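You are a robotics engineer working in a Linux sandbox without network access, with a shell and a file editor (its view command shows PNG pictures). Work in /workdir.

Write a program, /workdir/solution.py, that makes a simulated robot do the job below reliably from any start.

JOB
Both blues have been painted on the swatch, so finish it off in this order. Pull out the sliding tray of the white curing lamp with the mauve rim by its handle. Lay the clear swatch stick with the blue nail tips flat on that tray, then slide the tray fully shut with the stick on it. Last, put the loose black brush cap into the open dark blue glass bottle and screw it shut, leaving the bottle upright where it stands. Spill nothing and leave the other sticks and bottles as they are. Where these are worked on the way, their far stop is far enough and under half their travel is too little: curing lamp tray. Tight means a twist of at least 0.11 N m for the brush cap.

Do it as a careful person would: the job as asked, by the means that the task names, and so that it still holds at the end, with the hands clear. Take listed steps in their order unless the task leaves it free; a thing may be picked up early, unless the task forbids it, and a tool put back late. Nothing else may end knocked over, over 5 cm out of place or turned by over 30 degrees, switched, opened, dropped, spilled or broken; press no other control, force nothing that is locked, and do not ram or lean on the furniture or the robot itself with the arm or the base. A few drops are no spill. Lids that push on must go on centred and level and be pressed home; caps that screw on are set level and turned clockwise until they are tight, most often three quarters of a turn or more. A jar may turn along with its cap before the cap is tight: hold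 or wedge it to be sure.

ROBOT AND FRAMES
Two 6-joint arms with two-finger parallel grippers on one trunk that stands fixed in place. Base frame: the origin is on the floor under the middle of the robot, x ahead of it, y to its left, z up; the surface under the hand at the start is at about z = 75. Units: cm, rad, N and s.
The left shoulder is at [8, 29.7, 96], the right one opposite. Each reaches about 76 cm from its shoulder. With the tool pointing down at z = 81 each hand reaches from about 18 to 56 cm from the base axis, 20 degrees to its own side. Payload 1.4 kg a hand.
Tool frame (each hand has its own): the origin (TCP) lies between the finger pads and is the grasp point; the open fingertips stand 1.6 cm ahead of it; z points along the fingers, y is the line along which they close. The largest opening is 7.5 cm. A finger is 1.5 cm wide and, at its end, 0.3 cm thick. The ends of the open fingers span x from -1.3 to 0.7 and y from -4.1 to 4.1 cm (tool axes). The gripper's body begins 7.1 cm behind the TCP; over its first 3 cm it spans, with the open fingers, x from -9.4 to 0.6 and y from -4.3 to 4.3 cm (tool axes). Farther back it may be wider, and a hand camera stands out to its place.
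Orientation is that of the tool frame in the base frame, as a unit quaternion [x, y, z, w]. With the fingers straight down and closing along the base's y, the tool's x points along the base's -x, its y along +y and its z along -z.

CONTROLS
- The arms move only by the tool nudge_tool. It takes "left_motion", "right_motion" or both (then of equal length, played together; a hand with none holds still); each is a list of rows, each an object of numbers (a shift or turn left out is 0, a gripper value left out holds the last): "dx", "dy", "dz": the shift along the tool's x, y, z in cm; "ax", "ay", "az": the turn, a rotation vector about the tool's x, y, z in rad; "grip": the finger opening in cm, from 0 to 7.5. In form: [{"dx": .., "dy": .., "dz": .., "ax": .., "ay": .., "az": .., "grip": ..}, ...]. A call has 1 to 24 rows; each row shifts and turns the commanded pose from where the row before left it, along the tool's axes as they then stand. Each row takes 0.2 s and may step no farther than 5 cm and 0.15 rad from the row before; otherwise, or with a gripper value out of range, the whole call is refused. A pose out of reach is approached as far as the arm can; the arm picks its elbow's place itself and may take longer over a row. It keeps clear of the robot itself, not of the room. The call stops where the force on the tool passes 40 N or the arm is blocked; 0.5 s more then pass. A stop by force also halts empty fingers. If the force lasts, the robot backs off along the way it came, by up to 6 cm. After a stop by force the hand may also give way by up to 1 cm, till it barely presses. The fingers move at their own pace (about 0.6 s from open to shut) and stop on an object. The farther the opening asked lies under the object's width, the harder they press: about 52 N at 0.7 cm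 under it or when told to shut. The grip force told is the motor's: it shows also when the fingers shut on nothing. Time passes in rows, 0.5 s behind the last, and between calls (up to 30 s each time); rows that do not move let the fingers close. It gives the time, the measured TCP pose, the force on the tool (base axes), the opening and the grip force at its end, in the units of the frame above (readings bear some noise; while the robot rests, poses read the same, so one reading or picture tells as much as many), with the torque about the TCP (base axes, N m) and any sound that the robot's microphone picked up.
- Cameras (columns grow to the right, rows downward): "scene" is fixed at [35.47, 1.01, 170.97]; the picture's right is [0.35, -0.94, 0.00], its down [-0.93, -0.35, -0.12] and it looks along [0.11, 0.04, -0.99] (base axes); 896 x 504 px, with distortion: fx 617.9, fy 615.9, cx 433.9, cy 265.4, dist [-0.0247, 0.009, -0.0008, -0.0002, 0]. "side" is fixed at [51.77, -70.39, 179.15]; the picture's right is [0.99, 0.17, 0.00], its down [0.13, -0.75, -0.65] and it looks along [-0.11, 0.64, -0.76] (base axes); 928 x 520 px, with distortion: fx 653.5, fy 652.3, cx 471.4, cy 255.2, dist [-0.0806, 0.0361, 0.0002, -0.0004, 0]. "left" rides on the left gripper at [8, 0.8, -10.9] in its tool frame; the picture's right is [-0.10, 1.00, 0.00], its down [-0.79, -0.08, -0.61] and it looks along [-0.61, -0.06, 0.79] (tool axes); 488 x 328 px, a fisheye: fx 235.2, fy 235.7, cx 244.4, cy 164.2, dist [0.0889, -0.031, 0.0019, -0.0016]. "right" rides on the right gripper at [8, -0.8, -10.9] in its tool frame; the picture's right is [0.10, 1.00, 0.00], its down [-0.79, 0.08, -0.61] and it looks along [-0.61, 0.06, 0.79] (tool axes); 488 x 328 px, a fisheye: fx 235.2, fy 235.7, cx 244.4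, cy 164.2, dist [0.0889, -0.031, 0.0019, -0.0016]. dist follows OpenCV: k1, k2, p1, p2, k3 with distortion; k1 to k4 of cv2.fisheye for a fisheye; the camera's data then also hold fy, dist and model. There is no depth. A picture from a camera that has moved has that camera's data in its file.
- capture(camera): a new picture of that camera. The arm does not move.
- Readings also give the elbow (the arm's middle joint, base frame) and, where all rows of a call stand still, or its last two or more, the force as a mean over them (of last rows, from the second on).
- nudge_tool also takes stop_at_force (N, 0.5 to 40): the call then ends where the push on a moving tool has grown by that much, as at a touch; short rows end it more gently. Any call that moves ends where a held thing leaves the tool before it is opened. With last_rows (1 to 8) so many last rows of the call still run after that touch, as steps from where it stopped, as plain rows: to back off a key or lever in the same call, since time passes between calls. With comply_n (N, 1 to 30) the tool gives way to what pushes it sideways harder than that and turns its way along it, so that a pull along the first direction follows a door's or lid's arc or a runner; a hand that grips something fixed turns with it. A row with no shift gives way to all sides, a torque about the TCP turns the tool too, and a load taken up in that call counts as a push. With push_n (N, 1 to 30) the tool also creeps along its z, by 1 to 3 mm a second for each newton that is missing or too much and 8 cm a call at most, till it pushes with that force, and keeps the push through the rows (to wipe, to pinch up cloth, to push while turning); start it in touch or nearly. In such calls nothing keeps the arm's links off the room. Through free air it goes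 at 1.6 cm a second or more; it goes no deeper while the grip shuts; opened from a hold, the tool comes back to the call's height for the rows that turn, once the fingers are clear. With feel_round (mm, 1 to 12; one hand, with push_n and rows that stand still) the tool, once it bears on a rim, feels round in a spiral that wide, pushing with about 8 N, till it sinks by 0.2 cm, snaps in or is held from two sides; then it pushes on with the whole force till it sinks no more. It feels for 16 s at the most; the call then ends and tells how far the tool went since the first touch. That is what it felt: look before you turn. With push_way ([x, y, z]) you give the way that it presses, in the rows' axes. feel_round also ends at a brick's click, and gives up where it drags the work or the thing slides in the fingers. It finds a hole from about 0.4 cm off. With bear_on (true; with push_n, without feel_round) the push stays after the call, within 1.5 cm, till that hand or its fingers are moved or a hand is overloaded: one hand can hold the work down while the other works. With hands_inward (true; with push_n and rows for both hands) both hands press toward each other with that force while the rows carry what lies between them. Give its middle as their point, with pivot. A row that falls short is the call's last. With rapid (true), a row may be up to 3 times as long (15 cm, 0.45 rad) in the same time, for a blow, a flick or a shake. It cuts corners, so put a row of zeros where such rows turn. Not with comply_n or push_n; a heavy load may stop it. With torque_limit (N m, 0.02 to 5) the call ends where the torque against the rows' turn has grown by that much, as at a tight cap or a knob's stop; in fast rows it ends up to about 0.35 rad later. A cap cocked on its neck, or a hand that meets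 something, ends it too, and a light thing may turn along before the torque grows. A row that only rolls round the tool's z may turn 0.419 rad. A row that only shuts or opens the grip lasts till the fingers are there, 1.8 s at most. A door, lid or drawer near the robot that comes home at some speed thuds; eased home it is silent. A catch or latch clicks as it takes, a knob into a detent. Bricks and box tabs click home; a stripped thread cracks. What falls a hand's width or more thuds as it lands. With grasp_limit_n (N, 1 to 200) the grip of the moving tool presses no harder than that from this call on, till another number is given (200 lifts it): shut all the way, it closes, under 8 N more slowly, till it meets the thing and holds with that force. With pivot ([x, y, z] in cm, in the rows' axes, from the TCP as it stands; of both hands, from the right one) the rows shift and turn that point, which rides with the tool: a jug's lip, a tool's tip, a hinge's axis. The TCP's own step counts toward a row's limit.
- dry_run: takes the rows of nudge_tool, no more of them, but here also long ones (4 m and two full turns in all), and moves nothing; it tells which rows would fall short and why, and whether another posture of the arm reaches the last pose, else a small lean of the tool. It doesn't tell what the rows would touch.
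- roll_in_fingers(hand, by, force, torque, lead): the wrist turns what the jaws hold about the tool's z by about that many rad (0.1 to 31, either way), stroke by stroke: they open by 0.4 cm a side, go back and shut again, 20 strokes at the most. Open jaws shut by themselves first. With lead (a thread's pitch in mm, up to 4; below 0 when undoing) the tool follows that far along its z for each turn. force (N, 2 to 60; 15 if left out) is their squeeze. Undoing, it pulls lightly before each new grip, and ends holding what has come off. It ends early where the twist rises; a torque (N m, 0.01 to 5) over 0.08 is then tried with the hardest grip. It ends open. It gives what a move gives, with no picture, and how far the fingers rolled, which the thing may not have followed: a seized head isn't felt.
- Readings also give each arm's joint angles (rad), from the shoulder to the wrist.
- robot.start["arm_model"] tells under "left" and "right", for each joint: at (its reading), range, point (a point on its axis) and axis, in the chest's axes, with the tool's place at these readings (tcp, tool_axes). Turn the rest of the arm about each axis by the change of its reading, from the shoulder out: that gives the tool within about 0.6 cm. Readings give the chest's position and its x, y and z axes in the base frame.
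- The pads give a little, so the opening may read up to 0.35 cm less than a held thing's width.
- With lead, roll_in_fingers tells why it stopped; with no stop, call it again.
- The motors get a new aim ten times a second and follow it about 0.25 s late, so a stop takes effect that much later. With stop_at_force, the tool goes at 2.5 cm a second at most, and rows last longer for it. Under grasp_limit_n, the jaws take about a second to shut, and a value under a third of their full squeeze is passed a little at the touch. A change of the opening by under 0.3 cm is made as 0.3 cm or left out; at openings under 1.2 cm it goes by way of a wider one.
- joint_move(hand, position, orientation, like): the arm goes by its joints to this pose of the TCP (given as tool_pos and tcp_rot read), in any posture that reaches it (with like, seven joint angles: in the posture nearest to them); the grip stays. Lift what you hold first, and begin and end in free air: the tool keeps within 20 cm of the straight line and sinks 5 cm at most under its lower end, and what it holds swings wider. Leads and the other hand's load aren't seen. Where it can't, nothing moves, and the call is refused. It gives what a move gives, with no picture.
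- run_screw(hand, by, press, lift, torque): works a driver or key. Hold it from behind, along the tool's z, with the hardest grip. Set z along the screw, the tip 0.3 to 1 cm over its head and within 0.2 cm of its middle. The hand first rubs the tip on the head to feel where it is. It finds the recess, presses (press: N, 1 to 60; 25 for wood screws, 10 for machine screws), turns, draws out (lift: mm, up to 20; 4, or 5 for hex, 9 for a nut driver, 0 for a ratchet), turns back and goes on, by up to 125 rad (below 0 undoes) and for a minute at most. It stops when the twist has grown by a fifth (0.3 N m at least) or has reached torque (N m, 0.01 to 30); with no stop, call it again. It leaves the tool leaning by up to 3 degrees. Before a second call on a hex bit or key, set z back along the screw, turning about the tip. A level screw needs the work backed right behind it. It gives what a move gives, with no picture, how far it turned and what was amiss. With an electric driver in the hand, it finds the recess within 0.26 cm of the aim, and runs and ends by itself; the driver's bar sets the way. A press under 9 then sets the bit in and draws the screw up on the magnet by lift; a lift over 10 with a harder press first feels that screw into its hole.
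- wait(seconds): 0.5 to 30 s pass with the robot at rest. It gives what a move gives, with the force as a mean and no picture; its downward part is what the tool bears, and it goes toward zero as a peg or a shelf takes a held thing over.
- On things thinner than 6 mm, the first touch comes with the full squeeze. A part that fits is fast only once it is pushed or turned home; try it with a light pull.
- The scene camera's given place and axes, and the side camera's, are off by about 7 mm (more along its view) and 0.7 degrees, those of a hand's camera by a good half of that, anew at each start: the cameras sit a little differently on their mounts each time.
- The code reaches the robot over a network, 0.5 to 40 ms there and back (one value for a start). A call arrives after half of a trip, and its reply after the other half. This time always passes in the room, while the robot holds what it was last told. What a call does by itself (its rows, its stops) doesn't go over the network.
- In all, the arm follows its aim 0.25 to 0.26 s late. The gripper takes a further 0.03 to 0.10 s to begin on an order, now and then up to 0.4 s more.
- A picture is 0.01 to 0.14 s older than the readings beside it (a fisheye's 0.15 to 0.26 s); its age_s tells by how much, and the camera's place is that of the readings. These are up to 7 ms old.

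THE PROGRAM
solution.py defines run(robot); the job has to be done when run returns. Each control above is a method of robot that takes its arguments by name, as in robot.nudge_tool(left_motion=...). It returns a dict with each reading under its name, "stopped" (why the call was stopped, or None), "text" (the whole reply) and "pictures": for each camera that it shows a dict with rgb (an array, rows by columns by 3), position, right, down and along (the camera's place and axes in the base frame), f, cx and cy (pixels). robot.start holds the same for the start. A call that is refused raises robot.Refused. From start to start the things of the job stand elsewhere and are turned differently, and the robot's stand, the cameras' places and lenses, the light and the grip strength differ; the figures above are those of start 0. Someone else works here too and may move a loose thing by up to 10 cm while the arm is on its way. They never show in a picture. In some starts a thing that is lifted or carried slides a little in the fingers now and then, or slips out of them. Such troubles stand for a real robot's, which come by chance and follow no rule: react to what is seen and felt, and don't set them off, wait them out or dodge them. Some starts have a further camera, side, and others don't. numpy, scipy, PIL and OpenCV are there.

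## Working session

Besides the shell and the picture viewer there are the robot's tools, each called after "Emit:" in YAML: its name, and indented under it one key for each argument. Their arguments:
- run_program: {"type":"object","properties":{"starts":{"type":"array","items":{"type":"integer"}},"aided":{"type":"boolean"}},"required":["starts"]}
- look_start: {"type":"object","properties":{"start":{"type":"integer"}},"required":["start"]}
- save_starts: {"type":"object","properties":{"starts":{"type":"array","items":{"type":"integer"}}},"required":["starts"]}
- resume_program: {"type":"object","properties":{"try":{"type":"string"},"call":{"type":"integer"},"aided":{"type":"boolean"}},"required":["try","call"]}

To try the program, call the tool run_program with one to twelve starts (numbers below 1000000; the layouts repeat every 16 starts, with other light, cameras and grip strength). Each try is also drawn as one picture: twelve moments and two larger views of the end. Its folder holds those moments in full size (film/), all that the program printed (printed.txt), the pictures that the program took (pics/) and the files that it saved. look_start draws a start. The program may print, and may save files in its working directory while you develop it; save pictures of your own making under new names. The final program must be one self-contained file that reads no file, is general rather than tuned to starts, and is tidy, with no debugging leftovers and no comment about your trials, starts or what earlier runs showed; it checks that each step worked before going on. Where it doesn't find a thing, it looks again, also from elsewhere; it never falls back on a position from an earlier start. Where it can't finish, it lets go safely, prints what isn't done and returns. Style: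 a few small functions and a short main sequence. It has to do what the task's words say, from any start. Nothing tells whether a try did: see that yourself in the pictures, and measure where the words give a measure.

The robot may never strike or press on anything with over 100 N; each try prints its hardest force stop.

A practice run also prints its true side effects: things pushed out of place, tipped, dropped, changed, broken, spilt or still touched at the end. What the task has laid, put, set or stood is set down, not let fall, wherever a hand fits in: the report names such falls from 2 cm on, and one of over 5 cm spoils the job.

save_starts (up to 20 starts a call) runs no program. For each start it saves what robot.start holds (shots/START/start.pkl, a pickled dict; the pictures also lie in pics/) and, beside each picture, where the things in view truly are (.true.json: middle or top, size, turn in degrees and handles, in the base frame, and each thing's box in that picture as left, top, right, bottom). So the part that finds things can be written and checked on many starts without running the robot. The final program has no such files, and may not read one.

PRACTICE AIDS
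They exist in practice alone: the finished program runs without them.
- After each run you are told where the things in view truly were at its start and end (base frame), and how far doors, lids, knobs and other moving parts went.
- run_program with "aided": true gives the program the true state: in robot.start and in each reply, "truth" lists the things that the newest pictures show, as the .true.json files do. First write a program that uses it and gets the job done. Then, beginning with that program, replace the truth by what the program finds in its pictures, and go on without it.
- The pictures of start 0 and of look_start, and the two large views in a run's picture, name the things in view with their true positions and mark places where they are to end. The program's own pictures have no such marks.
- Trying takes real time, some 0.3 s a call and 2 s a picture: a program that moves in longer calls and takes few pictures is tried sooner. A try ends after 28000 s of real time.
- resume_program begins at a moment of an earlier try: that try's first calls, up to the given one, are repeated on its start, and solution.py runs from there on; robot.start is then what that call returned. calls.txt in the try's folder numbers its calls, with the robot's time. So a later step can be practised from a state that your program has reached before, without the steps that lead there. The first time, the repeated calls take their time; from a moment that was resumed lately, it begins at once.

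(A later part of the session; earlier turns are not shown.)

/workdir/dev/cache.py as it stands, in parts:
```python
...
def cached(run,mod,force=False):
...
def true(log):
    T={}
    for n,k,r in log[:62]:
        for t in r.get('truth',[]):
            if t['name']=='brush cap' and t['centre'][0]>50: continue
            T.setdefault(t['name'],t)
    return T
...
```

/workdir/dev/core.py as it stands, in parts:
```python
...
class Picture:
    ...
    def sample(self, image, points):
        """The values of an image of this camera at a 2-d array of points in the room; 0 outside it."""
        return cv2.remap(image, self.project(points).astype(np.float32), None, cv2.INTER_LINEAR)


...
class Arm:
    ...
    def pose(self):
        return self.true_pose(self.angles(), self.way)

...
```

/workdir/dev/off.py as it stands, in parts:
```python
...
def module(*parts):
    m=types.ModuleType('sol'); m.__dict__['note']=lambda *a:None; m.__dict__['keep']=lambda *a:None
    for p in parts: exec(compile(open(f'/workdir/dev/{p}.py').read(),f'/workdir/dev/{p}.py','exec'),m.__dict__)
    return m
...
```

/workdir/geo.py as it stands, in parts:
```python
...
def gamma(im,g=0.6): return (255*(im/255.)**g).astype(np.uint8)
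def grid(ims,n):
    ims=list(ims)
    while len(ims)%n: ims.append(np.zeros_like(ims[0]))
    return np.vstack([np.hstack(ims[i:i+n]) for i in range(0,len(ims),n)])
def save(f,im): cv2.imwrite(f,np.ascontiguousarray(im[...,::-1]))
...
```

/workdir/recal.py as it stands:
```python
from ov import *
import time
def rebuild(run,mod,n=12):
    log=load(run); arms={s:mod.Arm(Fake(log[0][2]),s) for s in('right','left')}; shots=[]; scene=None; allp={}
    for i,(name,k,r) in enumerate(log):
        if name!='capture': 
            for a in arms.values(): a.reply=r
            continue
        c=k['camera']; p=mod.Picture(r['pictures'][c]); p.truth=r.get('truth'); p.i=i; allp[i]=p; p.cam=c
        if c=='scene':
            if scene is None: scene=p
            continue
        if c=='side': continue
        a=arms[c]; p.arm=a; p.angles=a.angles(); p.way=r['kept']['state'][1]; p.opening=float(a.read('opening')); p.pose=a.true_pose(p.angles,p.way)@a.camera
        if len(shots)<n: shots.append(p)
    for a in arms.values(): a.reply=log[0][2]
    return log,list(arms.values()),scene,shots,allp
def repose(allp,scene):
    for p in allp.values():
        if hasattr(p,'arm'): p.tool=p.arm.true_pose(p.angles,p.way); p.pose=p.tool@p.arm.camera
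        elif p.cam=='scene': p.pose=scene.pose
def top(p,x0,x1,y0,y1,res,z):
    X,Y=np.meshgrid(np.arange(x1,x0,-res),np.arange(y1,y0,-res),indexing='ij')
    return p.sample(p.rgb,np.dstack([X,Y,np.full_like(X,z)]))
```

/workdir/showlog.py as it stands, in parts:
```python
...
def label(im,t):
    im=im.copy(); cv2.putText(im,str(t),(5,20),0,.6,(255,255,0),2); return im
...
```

```bash
cd /workdir; cat dev/calib.py; cat dev/see.py; cat dev/debug.py
```

```text
# ---------------------------------------------------------------- calibration

SURVEY = {"right": [(34, -10, 89, -25, -30), (50, -5, 93, 15, 22), (39, -16, 93, 90, 10),
                    (35, -7, 91, 22, 32), (35, -21, 89, -80, 10), (36, -4, 90, -72, -40)],
          "left": [(34, 14, 92, 90, -42), (38, 10, 90, 35, 34), (55, 14, 93, -14, 20),
                   (33, -5, 90, 14, 0), (36, 14, 93, -65, 35), (34, 15, 90, -60, -15)]}
FINGERTIP = np.array([0.4, 0.2, 1.6])      # the corner that a hand camera sees, its y counted from the pad


def texture(rgb, blur):
    lab = cv2.cvtColor(np.float32(rgb) / 255, cv2.COLOR_RGB2Lab)
    return cv2.GaussianBlur(lab, (0, 0), blur) - cv2.GaussianBlur(lab, (0, 0), 4 * blur)


def peak(scores):
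    """The best place in a map of match scores, from its middle, with a matrix that weighs a miss. None if there is none."""
    _, best, _, (u, v) = cv2.minMaxLoc(scores)
    if best < 0.6 or min(u, v) == 0 or max(u, v) == len(scores) - 1:
        return None
    near = scores[v - 1:v + 2, u - 1:u + 2].astype(float)
    mixed = (near[0, 2] + near[2, 0] - near[0, 0] - near[2, 2]) / 4
    curve = np.array([[2 * best - near[1, 0] - near[1, 2], mixed], [mixed, 2 * best - near[0, 1] - near[2, 1]]])
    sharp, ways = np.linalg.eigh(curve)
    if sharp[0] <= 1e-6:
        return None
    offset = np.linalg.solve(curve, [near[1, 2] - near[1, 0], near[2, 1] - near[0, 1]]) / 2
    sharp[sharp < 0.15 * sharp[1]] = 0
    return np.array([u, v]) - len(scores) // 2 + np.clip(offset, -1, 1), (ways * np.sqrt(sharp / (1.03 - best))).T


def tie_points(picture, other, half, search, blur):
    """Patches of the table top that a hand's picture shares with another picture."""
    height, width = picture.clear.shape
    pixels = np.dstack(np.meshgrid(np.arange(width), np.arange(height))).astype(float)
    table = picture.hit(picture.rays(pixels), TABLE)
    usable = (other.sample(other.clear, table) * picture.clear > 0.99) & (table[..., 0] > 20)
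    usable &= np.linalg.norm(table - picture.pose[:3, 3], axis=-1) < 55
    expected, reach = texture(other.sample(other.rgb, table), blur), half + search
    seen = cv2.copyMakeBorder(texture(picture.rgb, blur), *[reach] * 4, cv2.BORDER_CONSTANT)
    ties = []
    for v in range(half, height - half, half + 2):
        for u in range(half, width - half, half + 2):
            patch = np.s_[v - half:v + half + 1, u - half:u + half + 1]
            if usable[patch].all() and expected[patch].std() > 0.25:
                found = peak(cv2.matchTemplate(seen[v:v + 2 * reach + 1, u:u + 2 * reach + 1], expected[patch], cv2.TM_CCOEFF_NORMED))
                if found:
                    ties.append((table[v, u], pixels[v, u] + found[0], found[1] * 2 * blur))
    if len(ties) < 8:
        return None
    points, found, weights = map(np.array, zip(*ties))
    return picture, other, (points - other.pose[:3, 3]) @ other.pose[:3, :3], found, weights


def find_fingers(arm, pictures):
    """Mask the open fingers in a hand's pictures; give their tips in the tool frame and in the pictures."""
    light = np.percentile([picture.rgb.mean(2) for picture in pictures], 60, axis=0).astype(np.float32)
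    tips = FINGERTIP * [[1, -1, 1], [1, 1, 1]] + np.outer([-0.5, 0.5], [0, arm.read("opening"), 0])
    pixels = []
    for u, v in pictures[0].project(apply(pictures[0].pose @ np.linalg.inv(arm.camera), tips)).astype(int):
        window = cv2.resize(light[v - 25:v + 25, u - 25:u + 25], None, fx=4, fy=4, interpolation=cv2.INTER_CUBIC)
        limit = (np.median(window[:40]) + np.percentile(window, 4)) / 2
        _, parts, stats, _ = cv2.connectedComponentsWithStats(np.uint8(window < limit))
        rows, columns = np.nonzero(parts == 1 + stats[1:, 4].argmax())
        pixels.append(np.array([columns[rows < rows.min() + 8].mean(), rows.min()]) / 4 + [u - 25.4, v - 25.4])
    for picture in pictures:
        picture.clear = cv2.erode(np.float32(light > 0.55 * np.median(light[:120])), np.ones((7, 7)))
    return tips, np.array(pixels)


def calibrate(arms, scene, shots):
    """Find the arms' joint offsets and all cameras' places from how their pictures fit together on the table top.

    Gives the share of the hands' pictures that agree with the result.
    """
    own = [[shot for shot in shots if shot.arm is arm] for arm in arms]
    fingers = [find_fingers(arm, pictures) for arm, pictures in zip(arms, own)]
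    pairs = [(shot, scene) for shot in shots] + [pair for pictures in own for pair in zip(pictures, pictures[-1:] + pictures)]
    pairs += list(zip(*own))
    spread = np.r_[Arm.SPREAD, Arm.SPREAD, 0.7, 0.7, 1.2, [0.012] * 3]

    def misses(errors, ties):
        *own_errors, mount = np.split(errors * spread, [15, 30])
        for arm, values in zip(arms, own_errors):
            arm.assume(values)
        scene.pose = scene.told @ frame(mount[:3], turn(mount[3:]))
        for shot in shots:
            shot.pose = shot.arm.true_pose(shot.angles, shot.way) @ shot.arm.camera
        return [np.einsum("nij,nj->ni", weights, picture.project(other.hit(rays, TABLE)) - found)
                for picture, other, rays, found, weights in ties]

    def cost(errors, ties, scale):
        miss = np.vstack(misses(errors, ties))
        size = np.linalg.norm(miss, axis=1, keepdims=True) / scale + 1e-9
        tips = [pictures[0].project(apply(pictures[0].pose @ np.linalg.inv(arm.camera), points)) - pixels
                for arm, pictures, (points, pixels) in zip(arms, own, fingers)]
        return np.r_[(0.3 * miss * np.sqrt(np.log1p(size ** 2)) / size).ravel(), 2 * np.ravel(tips), errors]

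    errors = np.zeros(36)
    for half, search, blur, scales in ((20, 32, 2.0, (20, 6)), (14, 12, 1.5, (3,)), (10, 4, 1.2, (1,))):
        ties = [tie for pair in pairs if (tie := tie_points(*pair, half, search, blur))]
        if not ties:
            return 0.0
        for scale in scales:
            errors = least_squares(cost, errors, args=(ties, scale), max_nfev=12, ftol=1e-4).x
    note('calib', errors[:15], errors[15:30], errors[30:])
    agreeing = [(np.linalg.norm(miss, axis=1) < 1.5).sum() for miss in misses(errors, ties)]
    return np.mean([sum(count for count, tie in zip(agreeing, ties) if shot in tie[:2]) > 40 for shot in shots])


# ---------------------------------------------------------------- finding things

def rod(a, b, radius):
    """The corners of a cylinder from a to b."""
    across = np.linalg.svd([np.subtract(b, a)])[2][1:]
    angles = np.linspace(0, 2 * np.pi, 24, endpoint=False)
    ring = radius * np.c_[np.cos(angles), np.sin(angles)] @ across
    return np.vstack([ring + a, ring + b])


def slab(xs, ys, zs):
    return np.array([[x, y, z] for x in xs for y in ys for z in zs], float)


# Each shape lists convex parts with their colours. Its frame stands on the ground under it, with x along its yaw.
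HANDLE = [("mauve", rod((0, -3.1, 1.5), (0, 3.1, 1.5), 0.3)), ("mauve", slab((2.35, 2.7), (-7.5, 7.5), (0.7, 1.8))),
          *[("mauve", rod((0, y, 1.5), (2.5, y, 1.5), 0.3)) for y in (-3.03, 3.03)]]
BUTTONS = [("black", rod((5.7, y, 9.2), (5.7, y, 9.5), 0.95)) for y in (-3.6, 0, 3.6)]
STICK = [("navy", slab((-2.3, -0.14), (-0.5, 0.5), (0.3, 0.4))), ("cyan", slab((1.06, 3.22), (-0.5, 0.5), (0.3, 0.4)))]
CAP = [("black", rod((-1.85, 0, 0.95), (1.85, 0, 0.95), 0.92)), ("navy", rod((1.85, 0, 0.95), (4.15, 0, 0.95), 0.22)),
       ("black", rod((4.15, 0, 0.95), (5.1, 0, 0.95), 0.17))]
BOTTLE = [("polish", rod((0, 0, 2.4), (0, 0, 2.7), 1.35))]


def ramp(values, low, high):
    return np.clip((values - low) / (high - low), 0, 1)


def colours(picture):
    """How surely each pixel has each colour, judged against the grey of the table top."""
    table = np.dstack([*np.meshgrid(np.arange(24, 56, 0.5), np.arange(-25, 35, 0.5)), np.full((120, 64), TABLE)])
    seen = picture.sample(picture.rgb, table)[picture.sample(picture.clear, table) > 0.99]
    grey = np.median(seen if len(seen) > 50 else picture.rgb.reshape(-1, 3), axis=0)
    red, green, blue = np.moveaxis(np.log((cv2.GaussianBlur(np.float32(picture.rgb), (0, 0), 0.6) + 6) / np.float32(grey + 6)), -1, 0)
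    bluish, greenish = ramp(blue - red, 0.2, 0.6), ramp((green - red) / np.maximum(blue - red, 0.1), 0.35, 0.55)
    navy = bluish * (1 - greenish)
    glint = ramp(red, -0.2, 0.2) * (cv2.dilate(navy, np.ones((15, 15))) > 0.5)
    return {"navy": navy, "cyan": bluish * greenish,
            "polish": np.maximum(navy, glint * 0),
            "black": ramp(-(red + green) / 2, 0.35, 0.85) * (1 - bluish),
            "mauve": ramp((red + blue) / 2 - green, 0.04, 0.12) * ramp(abs(blue - red), 0.3, 0.2)}


def stand(place):
    """The frame of a place, which is x, y, the ground's z, and the yaw in degrees."""
    return frame(place[:3], turn([0, 0, np.radians(place[3])]))


def match(picture, shape, place, reach, spins, pixel):
    """Where a shape fits a picture best within `reach` of a place, and how well, from 0 to 1."""
    eye, level = picture.pose[:3, 3], place[2] + shape[0][1][:, 2].mean()
    half = int((max(np.linalg.norm(corners[:, :2], axis=1).max() for _, corners in shape) + 1.5) / pixel)
    steps = np.arange(-half - int(reach / pixel), half + int(reach / pixel) + 1) * pixel
    plane = np.dstack([*np.meshgrid(place[0] + steps, place[1] + steps), np.full((len(steps),) * 2, level)])
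    seen = {colour: picture.sample(picture.colours[colour] * picture.clear, plane) for colour, _ in shape}
    margin, best = cv2.getStructuringElement(cv2.MORPH_ELLIPSE, (int(0.6 / pixel) * 2 + 1,) * 2), (-1, place)
    for spin in spins:
        drawn = {colour: np.zeros((2 * half + 1,) * 2, np.float32) for colour in seen}
        for colour, corners in shape:
            points = apply(stand(place + [0, 0, 0, spin]), corners) - eye
            points = (eye + points * (level - eye[2]) / points[:, 2:])[:, :2] - place[:2]
            cv2.fillConvexPoly(drawn[colour], cv2.convexHull(np.int32((points / pixel + half) * 16)), 1, shift=4)
        shared = sum(cv2.matchTemplate(seen[colour], drawn[colour], cv2.TM_CCORR) for colour in seen)
        around = cv2.matchTemplate(sum(seen.values()), cv2.dilate(sum(drawn.values()), margin), cv2.TM_CCORR)
        scores = cv2.GaussianBlur(2 * shared / (around + sum(drawn.values()).sum()), (0, 0), 1)
        _, score, _, (u, v) = cv2.minMaxLoc(scores)
        if score > best[0]:
            best = score, place + [steps[half + u], steps[half + v], 0, spin]
    return best


def locate(picture, shape, place, reach, swing=180):
    """Look for a shape within `reach` cm and `swing` degrees of a place. Gives the fit, from 0 to 1, and the place."""
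    if not hasattr(picture, "colours"):
        picture.colours = colours(picture)
    place = np.array(place, float)
    for reach, swing, step, pixel in ((reach, swing, 10, 0.25), (0.8, min(swing, 8), 2, 0.08), (0.25, min(swing, 1.5), 0.5, 0.03)):
        score, place = match(picture, shape, place, reach, np.arange(-(swing // step), swing // step + 1) * step, pixel)
    return score, place


# ---- development only
import pickle as _pickle, time as _time, traceback as _tb
np.set_printoptions(precision=2, suppress=True, linewidth=170)
class _Spy:
    def __init__(s, robot):
        s._r = robot; s.start = robot.start; s.Refused = robot.Refused; s.log = [('start', {}, robot.start)]; s.out = open('notes.txt', 'w')
    def __getattr__(s, name):
        def call(**k):
            r = getattr(s._r, name)(**k); s.log.append((name, k, r))
            if r.get('stopped'): note('STOP', name, r['stopped'])
            for key in r:
                if 'sound' in key or 'heard' in key or 'short' in key: note(key, r[key])
            return r
        return call
_spy = None
def note(*a):
    if _spy: print(len(_spy.log) - 1, *a, file=_spy.out, flush=True)
def keep(name, value):
    if _spy: _spy.log[-1][2].setdefault('kept', {})[name] = value
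def truth(name, k=0):
    for n, _, r in _spy.log[::-1]:
        T = sorted([t for t in r.get('truth', []) if t['name'] == name], key=lambda t: t.get('centre', [0])[0])
        if T and (name != 'brush cap' or T[0]['centre'][0] < 52): return T[k]
_run = run
_look = Arm.look
def _kept_look(self):
    p = _look(self); keep('pose', p.pose); keep('tool', self.pose()); keep('state', (self.angles(), self.way, None)); return p
Arm.look = _kept_look
def run(robot):
    global _spy
    _spy = _Spy(robot)
    try: _run(_spy)
    except Exception: _tb.print_exc()
    finally: _pickle.dump(_spy.log, open('log.pkl', 'wb'))
```

```bash
cd /workdir; cat dev/e5.py; cat dev/cache.py; cat dev/tsee.py; cat dev/off.py; cat dev/survey_run.py
```

```text
TIP = np.array([0.4, 0, 1.6])
def park(a): a.swing(a.posture(tool_pose([28,42*np.sign(a.points[0,1]),100])))
def rise(a,z=90):
    T=a.true_pose(a.aim)
    if T[2,3]<z: a.move(shifted(T,[0,0,z-T[2,3]]))
def state(a,t): note(t,'miss',gap(a.true_pose(a.aim),a.pose())[0]*10,'F',a.read('force'),'M',a.read('wrist_torque'),'open',a.read('opening'),a.read('grasp_force'))
def setup(robot):
    arms=[Arm(robot,s) for s in('right','left')]
    for a in arms: park(a)
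    scene=Picture(robot.capture(camera='scene')['pictures']['scene']); shots=[]
    for a in arms:
        for *p,yaw,pitch in SURVEY[a.side]:
            a.swing(a.posture(tool_pose(p,yaw,pitch))); shots.append(a.look())
        park(a)
    note(calibrate(arms,scene,shots))
    for a in arms: note(np.degrees(a.error[:6]),a.error[6:9],np.degrees(a.error[9:]))
    return arms,scene
def view(a,target,dist,yaw,down):
    """camera at dist from target, looking along yaw, down degrees under the horizon; fingers below"""
    pitch=90-down-37.6
    T=tool_pose([0,0,0],yaw,pitch); C=T@a.camera()
    look=C[:3,:3]@turn([np.radians(18),0,0])[:,2]
    return shifted(T,np.array(target)-dist*look-C[:3,3])
def run(robot):
    (R,L),scene=setup(robot)
    h=np.array(truth('curing lamp tray')['handles'][0])
    # table touches
    for a,p,yaw,pitch,op in((R,[36,-28],0,38,3.5),(R,[36,-28],0,0,3.5),(R,[34,-28],-60,-25,3.5)):
        a.grip(op); T=tool_pose([*p,76.2],yaw,pitch,TIP)
        a.swing(a.posture(shifted(T,[0,0,10]))); a.move(T); a.settle(); state(a,f'touch {a.side} {pitch}')
        for k in range(1,9):
            a.move(shifted(T,[0,0,-.25*k])); note('   ',76.2-.25*k,apply(a.pose(),TIP),a.read('force'))
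        rise(a)
    park(R)
    a=L; a.grip(7.5); G=tool_pose(h+[.3,0,-.7],0,38,TIP)
    a.swing(a.posture(shifted(G,[-6,0,9]))); a.look()
    a.move(shifted(G,[-2.5,0,1])); a.settle(); state(a,'before handle'); a.look()
    note(a.glide(G)); state(a,'at handle'); a.look()
    a.grip(0); state(a,'shut'); a.look()
    for k in range(1,14):
        a.move(shifted(G,[-k,0,0])); state(a,f'pull {k}'); 
        if k in(3,12,13): a.look(); note(truth('curing lamp tray')['now'])
    a.move(shifted(G,[-12.3,0,0])); a.grip(7.5); state(a,'let go')
    a.move(shifted(G,[-14,0,2])); rise(a); a.look(); note(truth('curing lamp tray')['now'])
    park(a); robot.capture(camera='scene')
    for yaw,pitch,p in((20,20,h+[-16,-6,12]),(70,0,h+[-10,-9,10])):
        q=R.posture(tool_pose(p,yaw,pitch))
        if q is not None: R.swing(q); R.look()
    park(R)
    G2=shifted(G,[-truth('curing lamp tray')['now'],0,0])
    a.swing(a.posture(shifted(G2,[-6,0,9]))); a.move(shifted(G2,[-2.5,0,1])); a.settle(); a.glide(G2); a.grip(0)
    a.move(shifted(G,[-2,0,0])); state(a,'push')
    for k in np.arange(-1.6,1.3,.4):
        a.move(shifted(G,[k,0,0])); state(a,f'push {k:.1f}'); a.look(); note(truth('curing lamp tray')['now'])
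    a.move(G); a.grip(7.5); a.move(shifted(G,[-2.5,0,1])); rise(a); a.look(); note(truth('curing lamp tray')['now']); park(a)
import sys; sys.path.insert(0,'/workdir')
from recal import *
import os
def cached(run,mod,force=False):
    log,arms,scene,shots,P=rebuild(run,mod); f=f'/tmp/cal_{run}.pkl'
    if force or not os.path.exists(f):
        keep=[]; mod.note=lambda *a:keep.append(a); ok=mod.calibrate(arms,scene,shots); e=np.concatenate(keep[-1][1:]); mod.note=lambda *a:None
        print(run,ok,(e**2).sum(),'\n',e[:15],'\n',e[15:30],e[30:])
        pickle.dump((e,scene.pose,[shots[0].clear,shots[6].clear]),open(f,'wb'))
    e,scene.pose,clear=pickle.load(open(f,'rb'))
    for k,a in enumerate(arms): a.assume(e[15*k:15*k+15]*a.SPREAD); a.clear=clear[k]
    repose(P,scene)
    for p in P.values():
        if hasattr(p,'arm'): p.clear=p.arm.clear
    return log,arms,scene,shots,P
RUNS=['011_start21','011_start28','011_start3','011_start17']+['010_start2','010_start3','010_start8','010_start11','010_start21','010_start28','008_start1','009_start0']
def true(log):
    T={}
    for n,k,r in log[:62]:
        for t in r.get('truth',[]):
            if t['name']=='brush cap' and t['centre'][0]>50: continue
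            T.setdefault(t['name'],t)
    return T
if __name__=='__main__':
    mod=module('core','calib')
    for r in RUNS[int(sys.argv[1])::2]: cached(r,mod,True)
import sys; sys.path.insert(0,'/workdir')
from dev.cache import *
mod=module('core','calib','see'); which=sys.argv[1].split(',')
for run in eval('RUNS['+sys.argv[2]+']'):
    log,arms,scene,shots,P=cached(run,mod); T=true(log); L=[p for p in P.values() if p.cam!='scene' and p.i<60]
    t=T['blue swatch stick']; c=T['brush cap']['centre']; h=T['curing lamp tray']['handles'][0]
    things=dict(HANDLE=([*h[:2],75,0],20),BUTTONS=([*h[:2],75,0],10),STICK=([*t['centre'][:2],75,t['yaw']],180),CAP=([c[0]-1.65,c[1],75,0],180),BOTTLE=([*T['blue polish bottle']['centre'][:2],75,0],0))
    for name in which:
        tr,sw=things[name]; out=[]; t0=time.time()
        for p in [scene]+L:
            s,pl=mod.locate(p,getattr(mod,name),[40,0,75,0] if 'HANDLE'!=name!='BUTTONS' else [60,10,75,0],35 if 'HANDLE'!=name!='BUTTONS' else 25,sw); d=pl-tr; d[3]=(d[3]+180)%360-180
            e=p.pose[:3,3]-pl[:3]; out.append((s,p.i,d,np.degrees(np.arctan2(np.hypot(*e[:2]),e[2]))))
        good=[o for o in out if np.hypot(*o[2][:2])<1.5 and abs(o[2][3])<20]; bad=max([o[0] for o in out if not any(o is g for g in good)]+[0])
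        print(run[4:],name,'false %.2f'%bad,'%.1fs'%((time.time()-t0)/len(out)),' | '.join('%d:%.2f %.0f° %.0f,%.0f,%.1f'%(i,s,a,d[0]*10,d[1]*10,d[3]) for s,i,d,a in good if s>.5 and a<50),flush=True)
import sys,pickle,types,glob; sys.path.insert(0,'/workdir')
import numpy as np
np.set_printoptions(precision=2,suppress=True,linewidth=170)
def module(*parts):
    m=types.ModuleType('sol'); m.__dict__['note']=lambda *a:None; m.__dict__['keep']=lambda *a:None
    for p in parts: exec(compile(open(f'/workdir/dev/{p}.py').read(),f'/workdir/dev/{p}.py','exec'),m.__dict__)
    return m
class Fake:
    def __init__(s,start): s.start=start

def park(a): a.swing(a.posture(tool_pose([28,42*np.sign(a.points[0,1]),100])))
def view(a,target,height,yaw,pitch,back=0):
    T=tool_pose([0,0,0],yaw,pitch); C=T@a.camera
    return shifted(T,np.array(target)+[0,0,height]-back*heading(yaw)-C[:3,3])
def run(robot):
    arms=R,L=[Arm(robot,s) for s in('right','left')]
    for a in arms: park(a)
    robot.capture(camera='scene')
    for a in arms:
        for *p,yaw,pitch in SURVEY[a.side]:
            a.swing(a.posture(tool_pose(p,yaw,pitch))); a.look()
        park(a)
    def see(a,c,heights,pitches,back,yaws):
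        for hgt in heights:
          for pitch in pitches:
            for yaw in yaws:
                T=view(a,c,hgt,yaw,pitch,back); q=a.posture(T)
                if q is not None and T[2,3]>86.5 and T[0,3]>26: a.swing(q); a.look(); note(a.side,c,hgt,yaw,pitch); return
    h=truth('curing lamp tray')['handles'][0]
    see(L,h,[19],[20,25],14,[0,-10]); see(L,h,[21],[10,15,20],11,[-10,-20,0])
    see(L,truth('blue swatch stick')['centre'],[23],[0,10,-10],7,[0,-30,30,-60,60])
    park(L)
    see(R,truth('brush cap')['centre'],[23],[-10,0],4,[0,30,-30])
    see(R,truth('blue polish bottle')['centre'],[22],[-10,-5,0],0,[0,30,-30,-60,60])
    park(R)
```

View /workdir/start0/pics/000_scene.png

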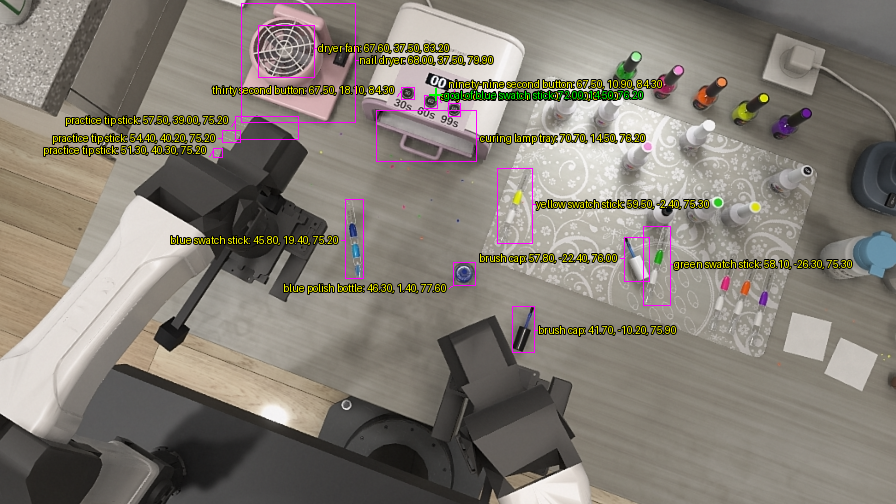

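View /workdir/start0/pics/000_side.png

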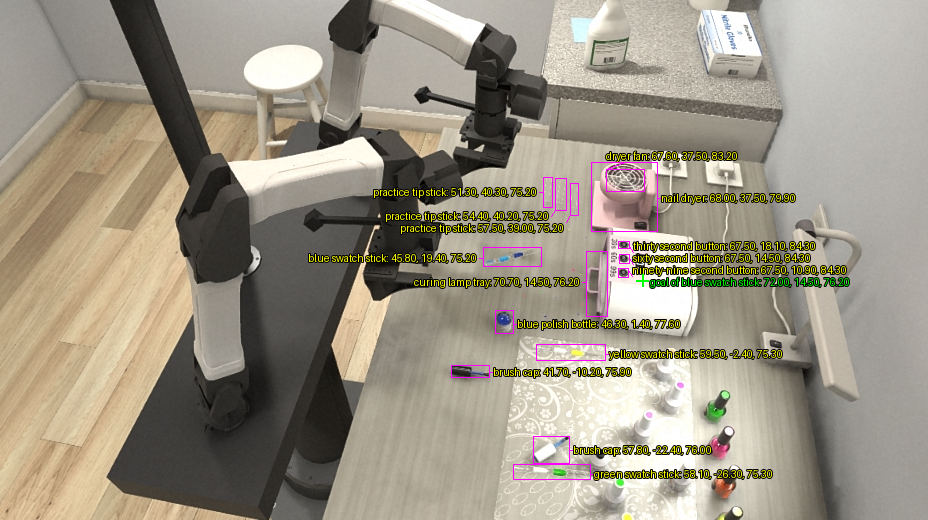

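```bash
cd /workdir; cat recal.py ov.py showlog.py geo.py; ls /tmp/cal_*; cat shots/0/pics/000_scene.true.json | head -150
```

```text
from ov import *
import time
def rebuild(run,mod,n=12):
    log=load(run); arms={s:mod.Arm(Fake(log[0][2]),s) for s in('right','left')}; shots=[]; scene=None; allp={}
    for i,(name,k,r) in enumerate(log):
        if name!='capture': 
            for a in arms.values(): a.reply=r
            continue
        c=k['camera']; p=mod.Picture(r['pictures'][c]); p.truth=r.get('truth'); p.i=i; allp[i]=p; p.cam=c
        if c=='scene':
            if scene is None: scene=p
            continue
        if c=='side': continue
        a=arms[c]; p.arm=a; p.angles=a.angles(); p.way=r['kept']['state'][1]; p.opening=float(a.read('opening')); p.pose=a.true_pose(p.angles,p.way)@a.camera
        if len(shots)<n: shots.append(p)
    for a in arms.values(): a.reply=log[0][2]
    return log,list(arms.values()),scene,shots,allp
def repose(allp,scene):
    for p in allp.values():
        if hasattr(p,'arm'): p.tool=p.arm.true_pose(p.angles,p.way); p.pose=p.tool@p.arm.camera
        elif p.cam=='scene': p.pose=scene.pose
def top(p,x0,x1,y0,y1,res,z):
    X,Y=np.meshgrid(np.arange(x1,x0,-res),np.arange(y1,y0,-res),indexing='ij')
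    return p.sample(p.rgb,np.dstack([X,Y,np.full_like(X,z)]))
from showlog import *
from dev.off import *
m=module('core')
def pic(log,i):
    r=log[i][2]; c=list(r['pictures'])[0]; p=m.Picture(r['pictures'][c])
    if 'kept' in r and 'pose' in r['kept']: p.pose=r['kept']['pose']; p.tool=r['kept']['tool']
    p.truth=r.get('truth'); return p
def zoom(p,P,h,sc,curves=(),g=.7):
    c=p.project(np.array(P,float)); M=np.array([[sc,0,h*sc-c[0]*sc],[0,sc,h*sc-c[1]*sc]])
    im=gamma(cv2.warpAffine(p.rgb,M,(int(2*h*sc),int(2*h*sc)),flags=cv2.INTER_CUBIC),g)
    for C in curves:
        uv=(p.project(np.array(C,float))-c+h)*sc
        if len(uv)==1: cv2.circle(im,tuple(np.int32(uv[0]*16)),40,(255,0,0),1,cv2.LINE_AA,4)
        else: cv2.polylines(im,[np.int32(uv*16)],False,(0,255,0),1,cv2.LINE_AA,4)
    return im
import sys,pickle,glob
from geo import *
def load(run):
    f=glob.glob(f'/workdir/runs/{run}/log.pkl')[0]
    return pickle.load(open(f,'rb'))
def pics(log,cams=('left','right')):
    return [(i,c,p) for i,(n,k,r) in enumerate(log) if n=='capture' for c,p in r['pictures'].items() if c in cams]
def label(im,t):
    im=im.copy(); cv2.putText(im,str(t),(5,20),0,.6,(255,255,0),2); return im
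if __name__=='__main__':
    log=load(sys.argv[1]); cams=sys.argv[2].split(','); sc=float(sys.argv[3]); n=int(sys.argv[4])
    P=pics(log,cams)
    if len(sys.argv)>5: P=eval('P['+sys.argv[5]+']')
    sz=P[0][2]['rgb'].shape
    save('/tmp/a.png',grid([label(cv2.resize(p['rgb'],(int(sz[1]*sc),int(sz[0]*sc)),interpolation=cv2.INTER_CUBIC),f'{i} {c}') for i,c,p in P],n))
import numpy as np,cv2
def project(pic,P):
    P=np.atleast_2d(np.asarray(P,float))
    R=np.array([pic['right'],pic['down'],pic['along']])
    c=(P-pic['position'])@R.T
    x,y=c[:,0]/c[:,2],c[:,1]/c[:,2]
    d=pic['dist']
    if pic['model']=='fisheye':
        r=np.hypot(c[:,0],c[:,1])+1e-12; th=np.arctan2(r,c[:,2]); t2=th*th
        td=th*(1+d[0]*t2+d[1]*t2**2+d[2]*t2**3+d[3]*t2**4)
        x,y=c[:,0]/r*td,c[:,1]/r*td
    else:
        r2=x*x+y*y; k=1+d[0]*r2+d[1]*r2**2+d[4]*r2**3
        x,y=x*k+2*d[2]*x*y+d[3]*(r2+2*x*x), y*k+d[2]*(r2+2*y*y)+2*d[3]*x*y
    return np.stack([pic['f']*x+pic['cx'],pic['fy']*y+pic['cy']],1)
def crop(pic,P,h,scale):
    u,v=project(pic,P)[0]
    M=np.array([[scale,0,h*scale-u*scale],[0,scale,h*scale-v*scale]])
    return cv2.warpAffine(pic['rgb'],M,(int(2*h*scale),int(2*h*scale)),flags=cv2.INTER_CUBIC)
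def gamma(im,g=0.6): return (255*(im/255.)**g).astype(np.uint8)
def grid(ims,n):
    ims=list(ims)
    while len(ims)%n: ims.append(np.zeros_like(ims[0]))
    return np.vstack([np.hstack(ims[i:i+n]) for i in range(0,len(ims),n)])
def save(f,im): cv2.imwrite(f,np.ascontiguousarray(im[...,::-1]))
def ortho(pic,x0,x1,y0,y1,res,z=75.05):
    xs=np.arange(x1,x0,-res); ys=np.arange(y1,y0,-res)
    X,Y=np.meshgrid(xs,ys,indexing='ij'); P=np.stack([X,Y,np.full_like(X,z)],-1).reshape(-1,3)
    uv=project(pic,P).reshape(len(xs),len(ys),2).astype(np.float32)
    return cv2.remap(pic['rgb'],uv[...,0],uv[...,1],cv2.INTER_CUBIC)
def rays(pic,uv):
    uv=np.asarray(uv,np.float64).reshape(-1,1,2); K=np.array([[pic['f'],0,pic['cx']],[0,pic['fy'],pic['cy']],[0,0,1]]); d=np.array(pic['dist'],float)
    if pic['model']=='fisheye':
        xy=(uv[:,0]-K[:2,2])/np.diag(K)[:2]; td=np.linalg.norm(xy,axis=1)+1e-9
        T=np.linspace(0,1.5,600); D=T*(1+d[0]*T**2+d[1]*T**4+d[2]*T**6+d[3]*T**8); D=np.maximum.accumulate(D)
        th=np.interp(td,D,T); c=np.c_[xy/td[:,None]*np.sin(th)[:,None],np.cos(th)]
    else:
        c=np.c_[cv2.undistortPoints(uv,K,d)[:,0],np.ones(len(uv))]; c/=np.linalg.norm(c,axis=1)[:,None]
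    return c@np.array([pic['right'],pic['down'],pic['along']])
def hit(pic,uv,z):
    r=rays(pic,uv); t=(z-pic['position'][2])/np.minimum(r[:,2],-1e-3)
    return pic['position']+r*t[:,None]
/tmp/cal_008_start1.pkl
/tmp/cal_009_start0.pkl
/tmp/cal_010_start11.pkl
/tmp/cal_010_start2.pkl
/tmp/cal_010_start21.pkl
/tmp/cal_010_start28.pkl
/tmp/cal_010_start3.pkl
/tmp/cal_010_start8.pkl
/tmp/cal_011_start17.pkl
/tmp/cal_011_start21.pkl
/tmp/cal_011_start28.pkl
/tmp/cal_011_start3.pkl
{"time_s": 0.0, "things": [{"name": "curing lamp tray", "centre": [70.7, 14.5, 76.2], "handles": [[61.8, 14.5, 76.5]], "moves": "slides", "axis": [-1.0, 0.0, 0.0], "now": 0.0, "shut_open": [0.0, 12.5], "box": [376, 110, 476, 161]}, {"name": "blue swatch stick", "centre": [45.8, 19.4, 75.2], "size": [12.6, 1.2, 0.4], "yaw": -151.0, "tilt": 0, "foot_top_z": [75.0, 75.4], "box": [345, 199, 363, 278]}, {"name": "curing lamp bed", "top": [72.0, 14.5, 76.2], "size": [15.0, 14.4], "yaw": -90.0}, {"name": "blue polish bottle", "centre": [46.3, 1.4, 77.6], "size": [3.3, 3.3, 5.2], "yaw": -166.0, "tilt": 0, "foot_top_z": [75.0, 80.2], "box": [453, 262, 475, 285]}, {"name": "brush cap", "centre": [41.7, -10.2, 75.9], "size": [1.9, 1.9, 7.0], "yaw": -90.0, "tilt": 91, "foot_top_z": [74.7, 77.1], "box": [512, 306, 534, 352]}, {"name": "practice tip stick", "centre": [51.3, 40.3, 75.2], "size": [10.6, 1.2, 0.4], "yaw": -90.0, "tilt": 0, "foot_top_z": [75.0, 75.4], "box": [213, 148, 222, 157]}, {"name": "practice tip stick", "centre": [54.4, 40.2, 75.2], "size": [10.6, 1.2, 0.4], "yaw": -92.0, "tilt": 0, "foot_top_z": [75.0, 75.4], "box": [222, 130, 240, 142]}, {"name": "practice tip stick", "centre": [57.5, 39.0, 75.2], "size": [10.6, 1.2, 0.4], "yaw": -89.0, "tilt": 0, "foot_top_z": [75.0, 75.4], "box": [235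, 116, 298, 139]}, {"name": "thirty second button", "centre": [67.5, 18.1, 84.3], "handles": [[67.5, 18.1, 84.5]], "moves": "slides", "axis": [0.0, 0.0, -1.0], "now": -0.0, "shut_open": [0.0, 0.2], "box": [401, 87, 414, 99]}, {"name": "sixty second button", "centre": [67.5, 14.5, 84.3], "handles": [[67.5, 14.5, 84.5]], "moves": "slides", "axis": [0.0, 0.0, -1.0], "now": -0.0, "shut_open": [0.0, 0.2], "box": [424, 95, 437, 108]}, {"name": "dryer fan", "centre": [67.6, 37.5, 83.2], "moves": "turns", "axis": [0.0, 0.0, 1.0], "pivot": [67.6, 37.5, 83.2], "now": -0.0, "shut_open": [0.0, 360.0], "box": [258, 25, 314, 77]}, {"name": "ninety-nine second button", "centre": [67.5, 10.9, 84.3], "handles": [[67.5, 10.9, 84.5]], "moves": "slides", "axis": [0.0, 0.0, -1.0], "now": -0.0, "shut_open": [0.0, 0.2], "box": [448, 103, 460, 116]}, {"name": "yellow swatch stick", "centre": [59.5, -2.4, 75.3], "size": [12.6, 1.2, 0.4], "yaw": 179.0, "tilt": 0, "foot_top_z": [75.1, 75.5], "box": [497, 168, 532, 243]}, {"name": "nail dryer", "centre": [68.0, 37.5, 79.9], "size": [15.0, 12.5, 9.8], "yaw": -90.0, "tilt": 0, "foot_top_z": [75.0, 84.8], "box": [241, 3, 355, 122]}, {"name": "brush cap", "centre": [57.8, -22.4, 76.0], "size": [1.9, 1.9, 7.0], "yaw": -47.0, "tilt": 91, "foot_top_z": [74.8, 77.3], "box": [624, 237, 649, 281]}, {"name": "green swatch stick", "centre": [58.1, -26.3, 75.3], "size": [12.6, 1.2, 0.4], "yaw": -177.0, "tilt": 0, "foot_top_z": [75.1, 75.5], "box": [643, 226, 670, 305]}]}
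```

```bash
cd /workdir; cat > /tmp/v.py <<'E'
import sys; sys.path.insert(0,'/workdir')
from dev.cache import *
mod=module('core','calib','see'); ims=[]
for run in RUNS[:4]+RUNS[4:10:2]+RUNS[10:]:
    log,arms,scene,shots,P=cached(run,mod); T=true(log); c=T['brush cap']['centre']
    L=[p for p in P.values() if p.cam=='right' and p.i<60]
    def ang(p): e=p.pose[:3,3]-c; return np.linalg.norm(e)+30*(p.sample(p.clear,np.array([[c]],float))[0,0]<.9)
    L.sort(key=ang)
    for p in [scene]+L[:2]+L[-3:-2]:
        ims.append(label(gamma(top(p,c[0]-5,c[0]+5,c[1]-3.5,c[1]+3.5,.05,75.95),.7),p.i))
save('/tmp/a.png',grid(ims,12))
E
python3 /tmp/v.py
```

```text
(no output)
```

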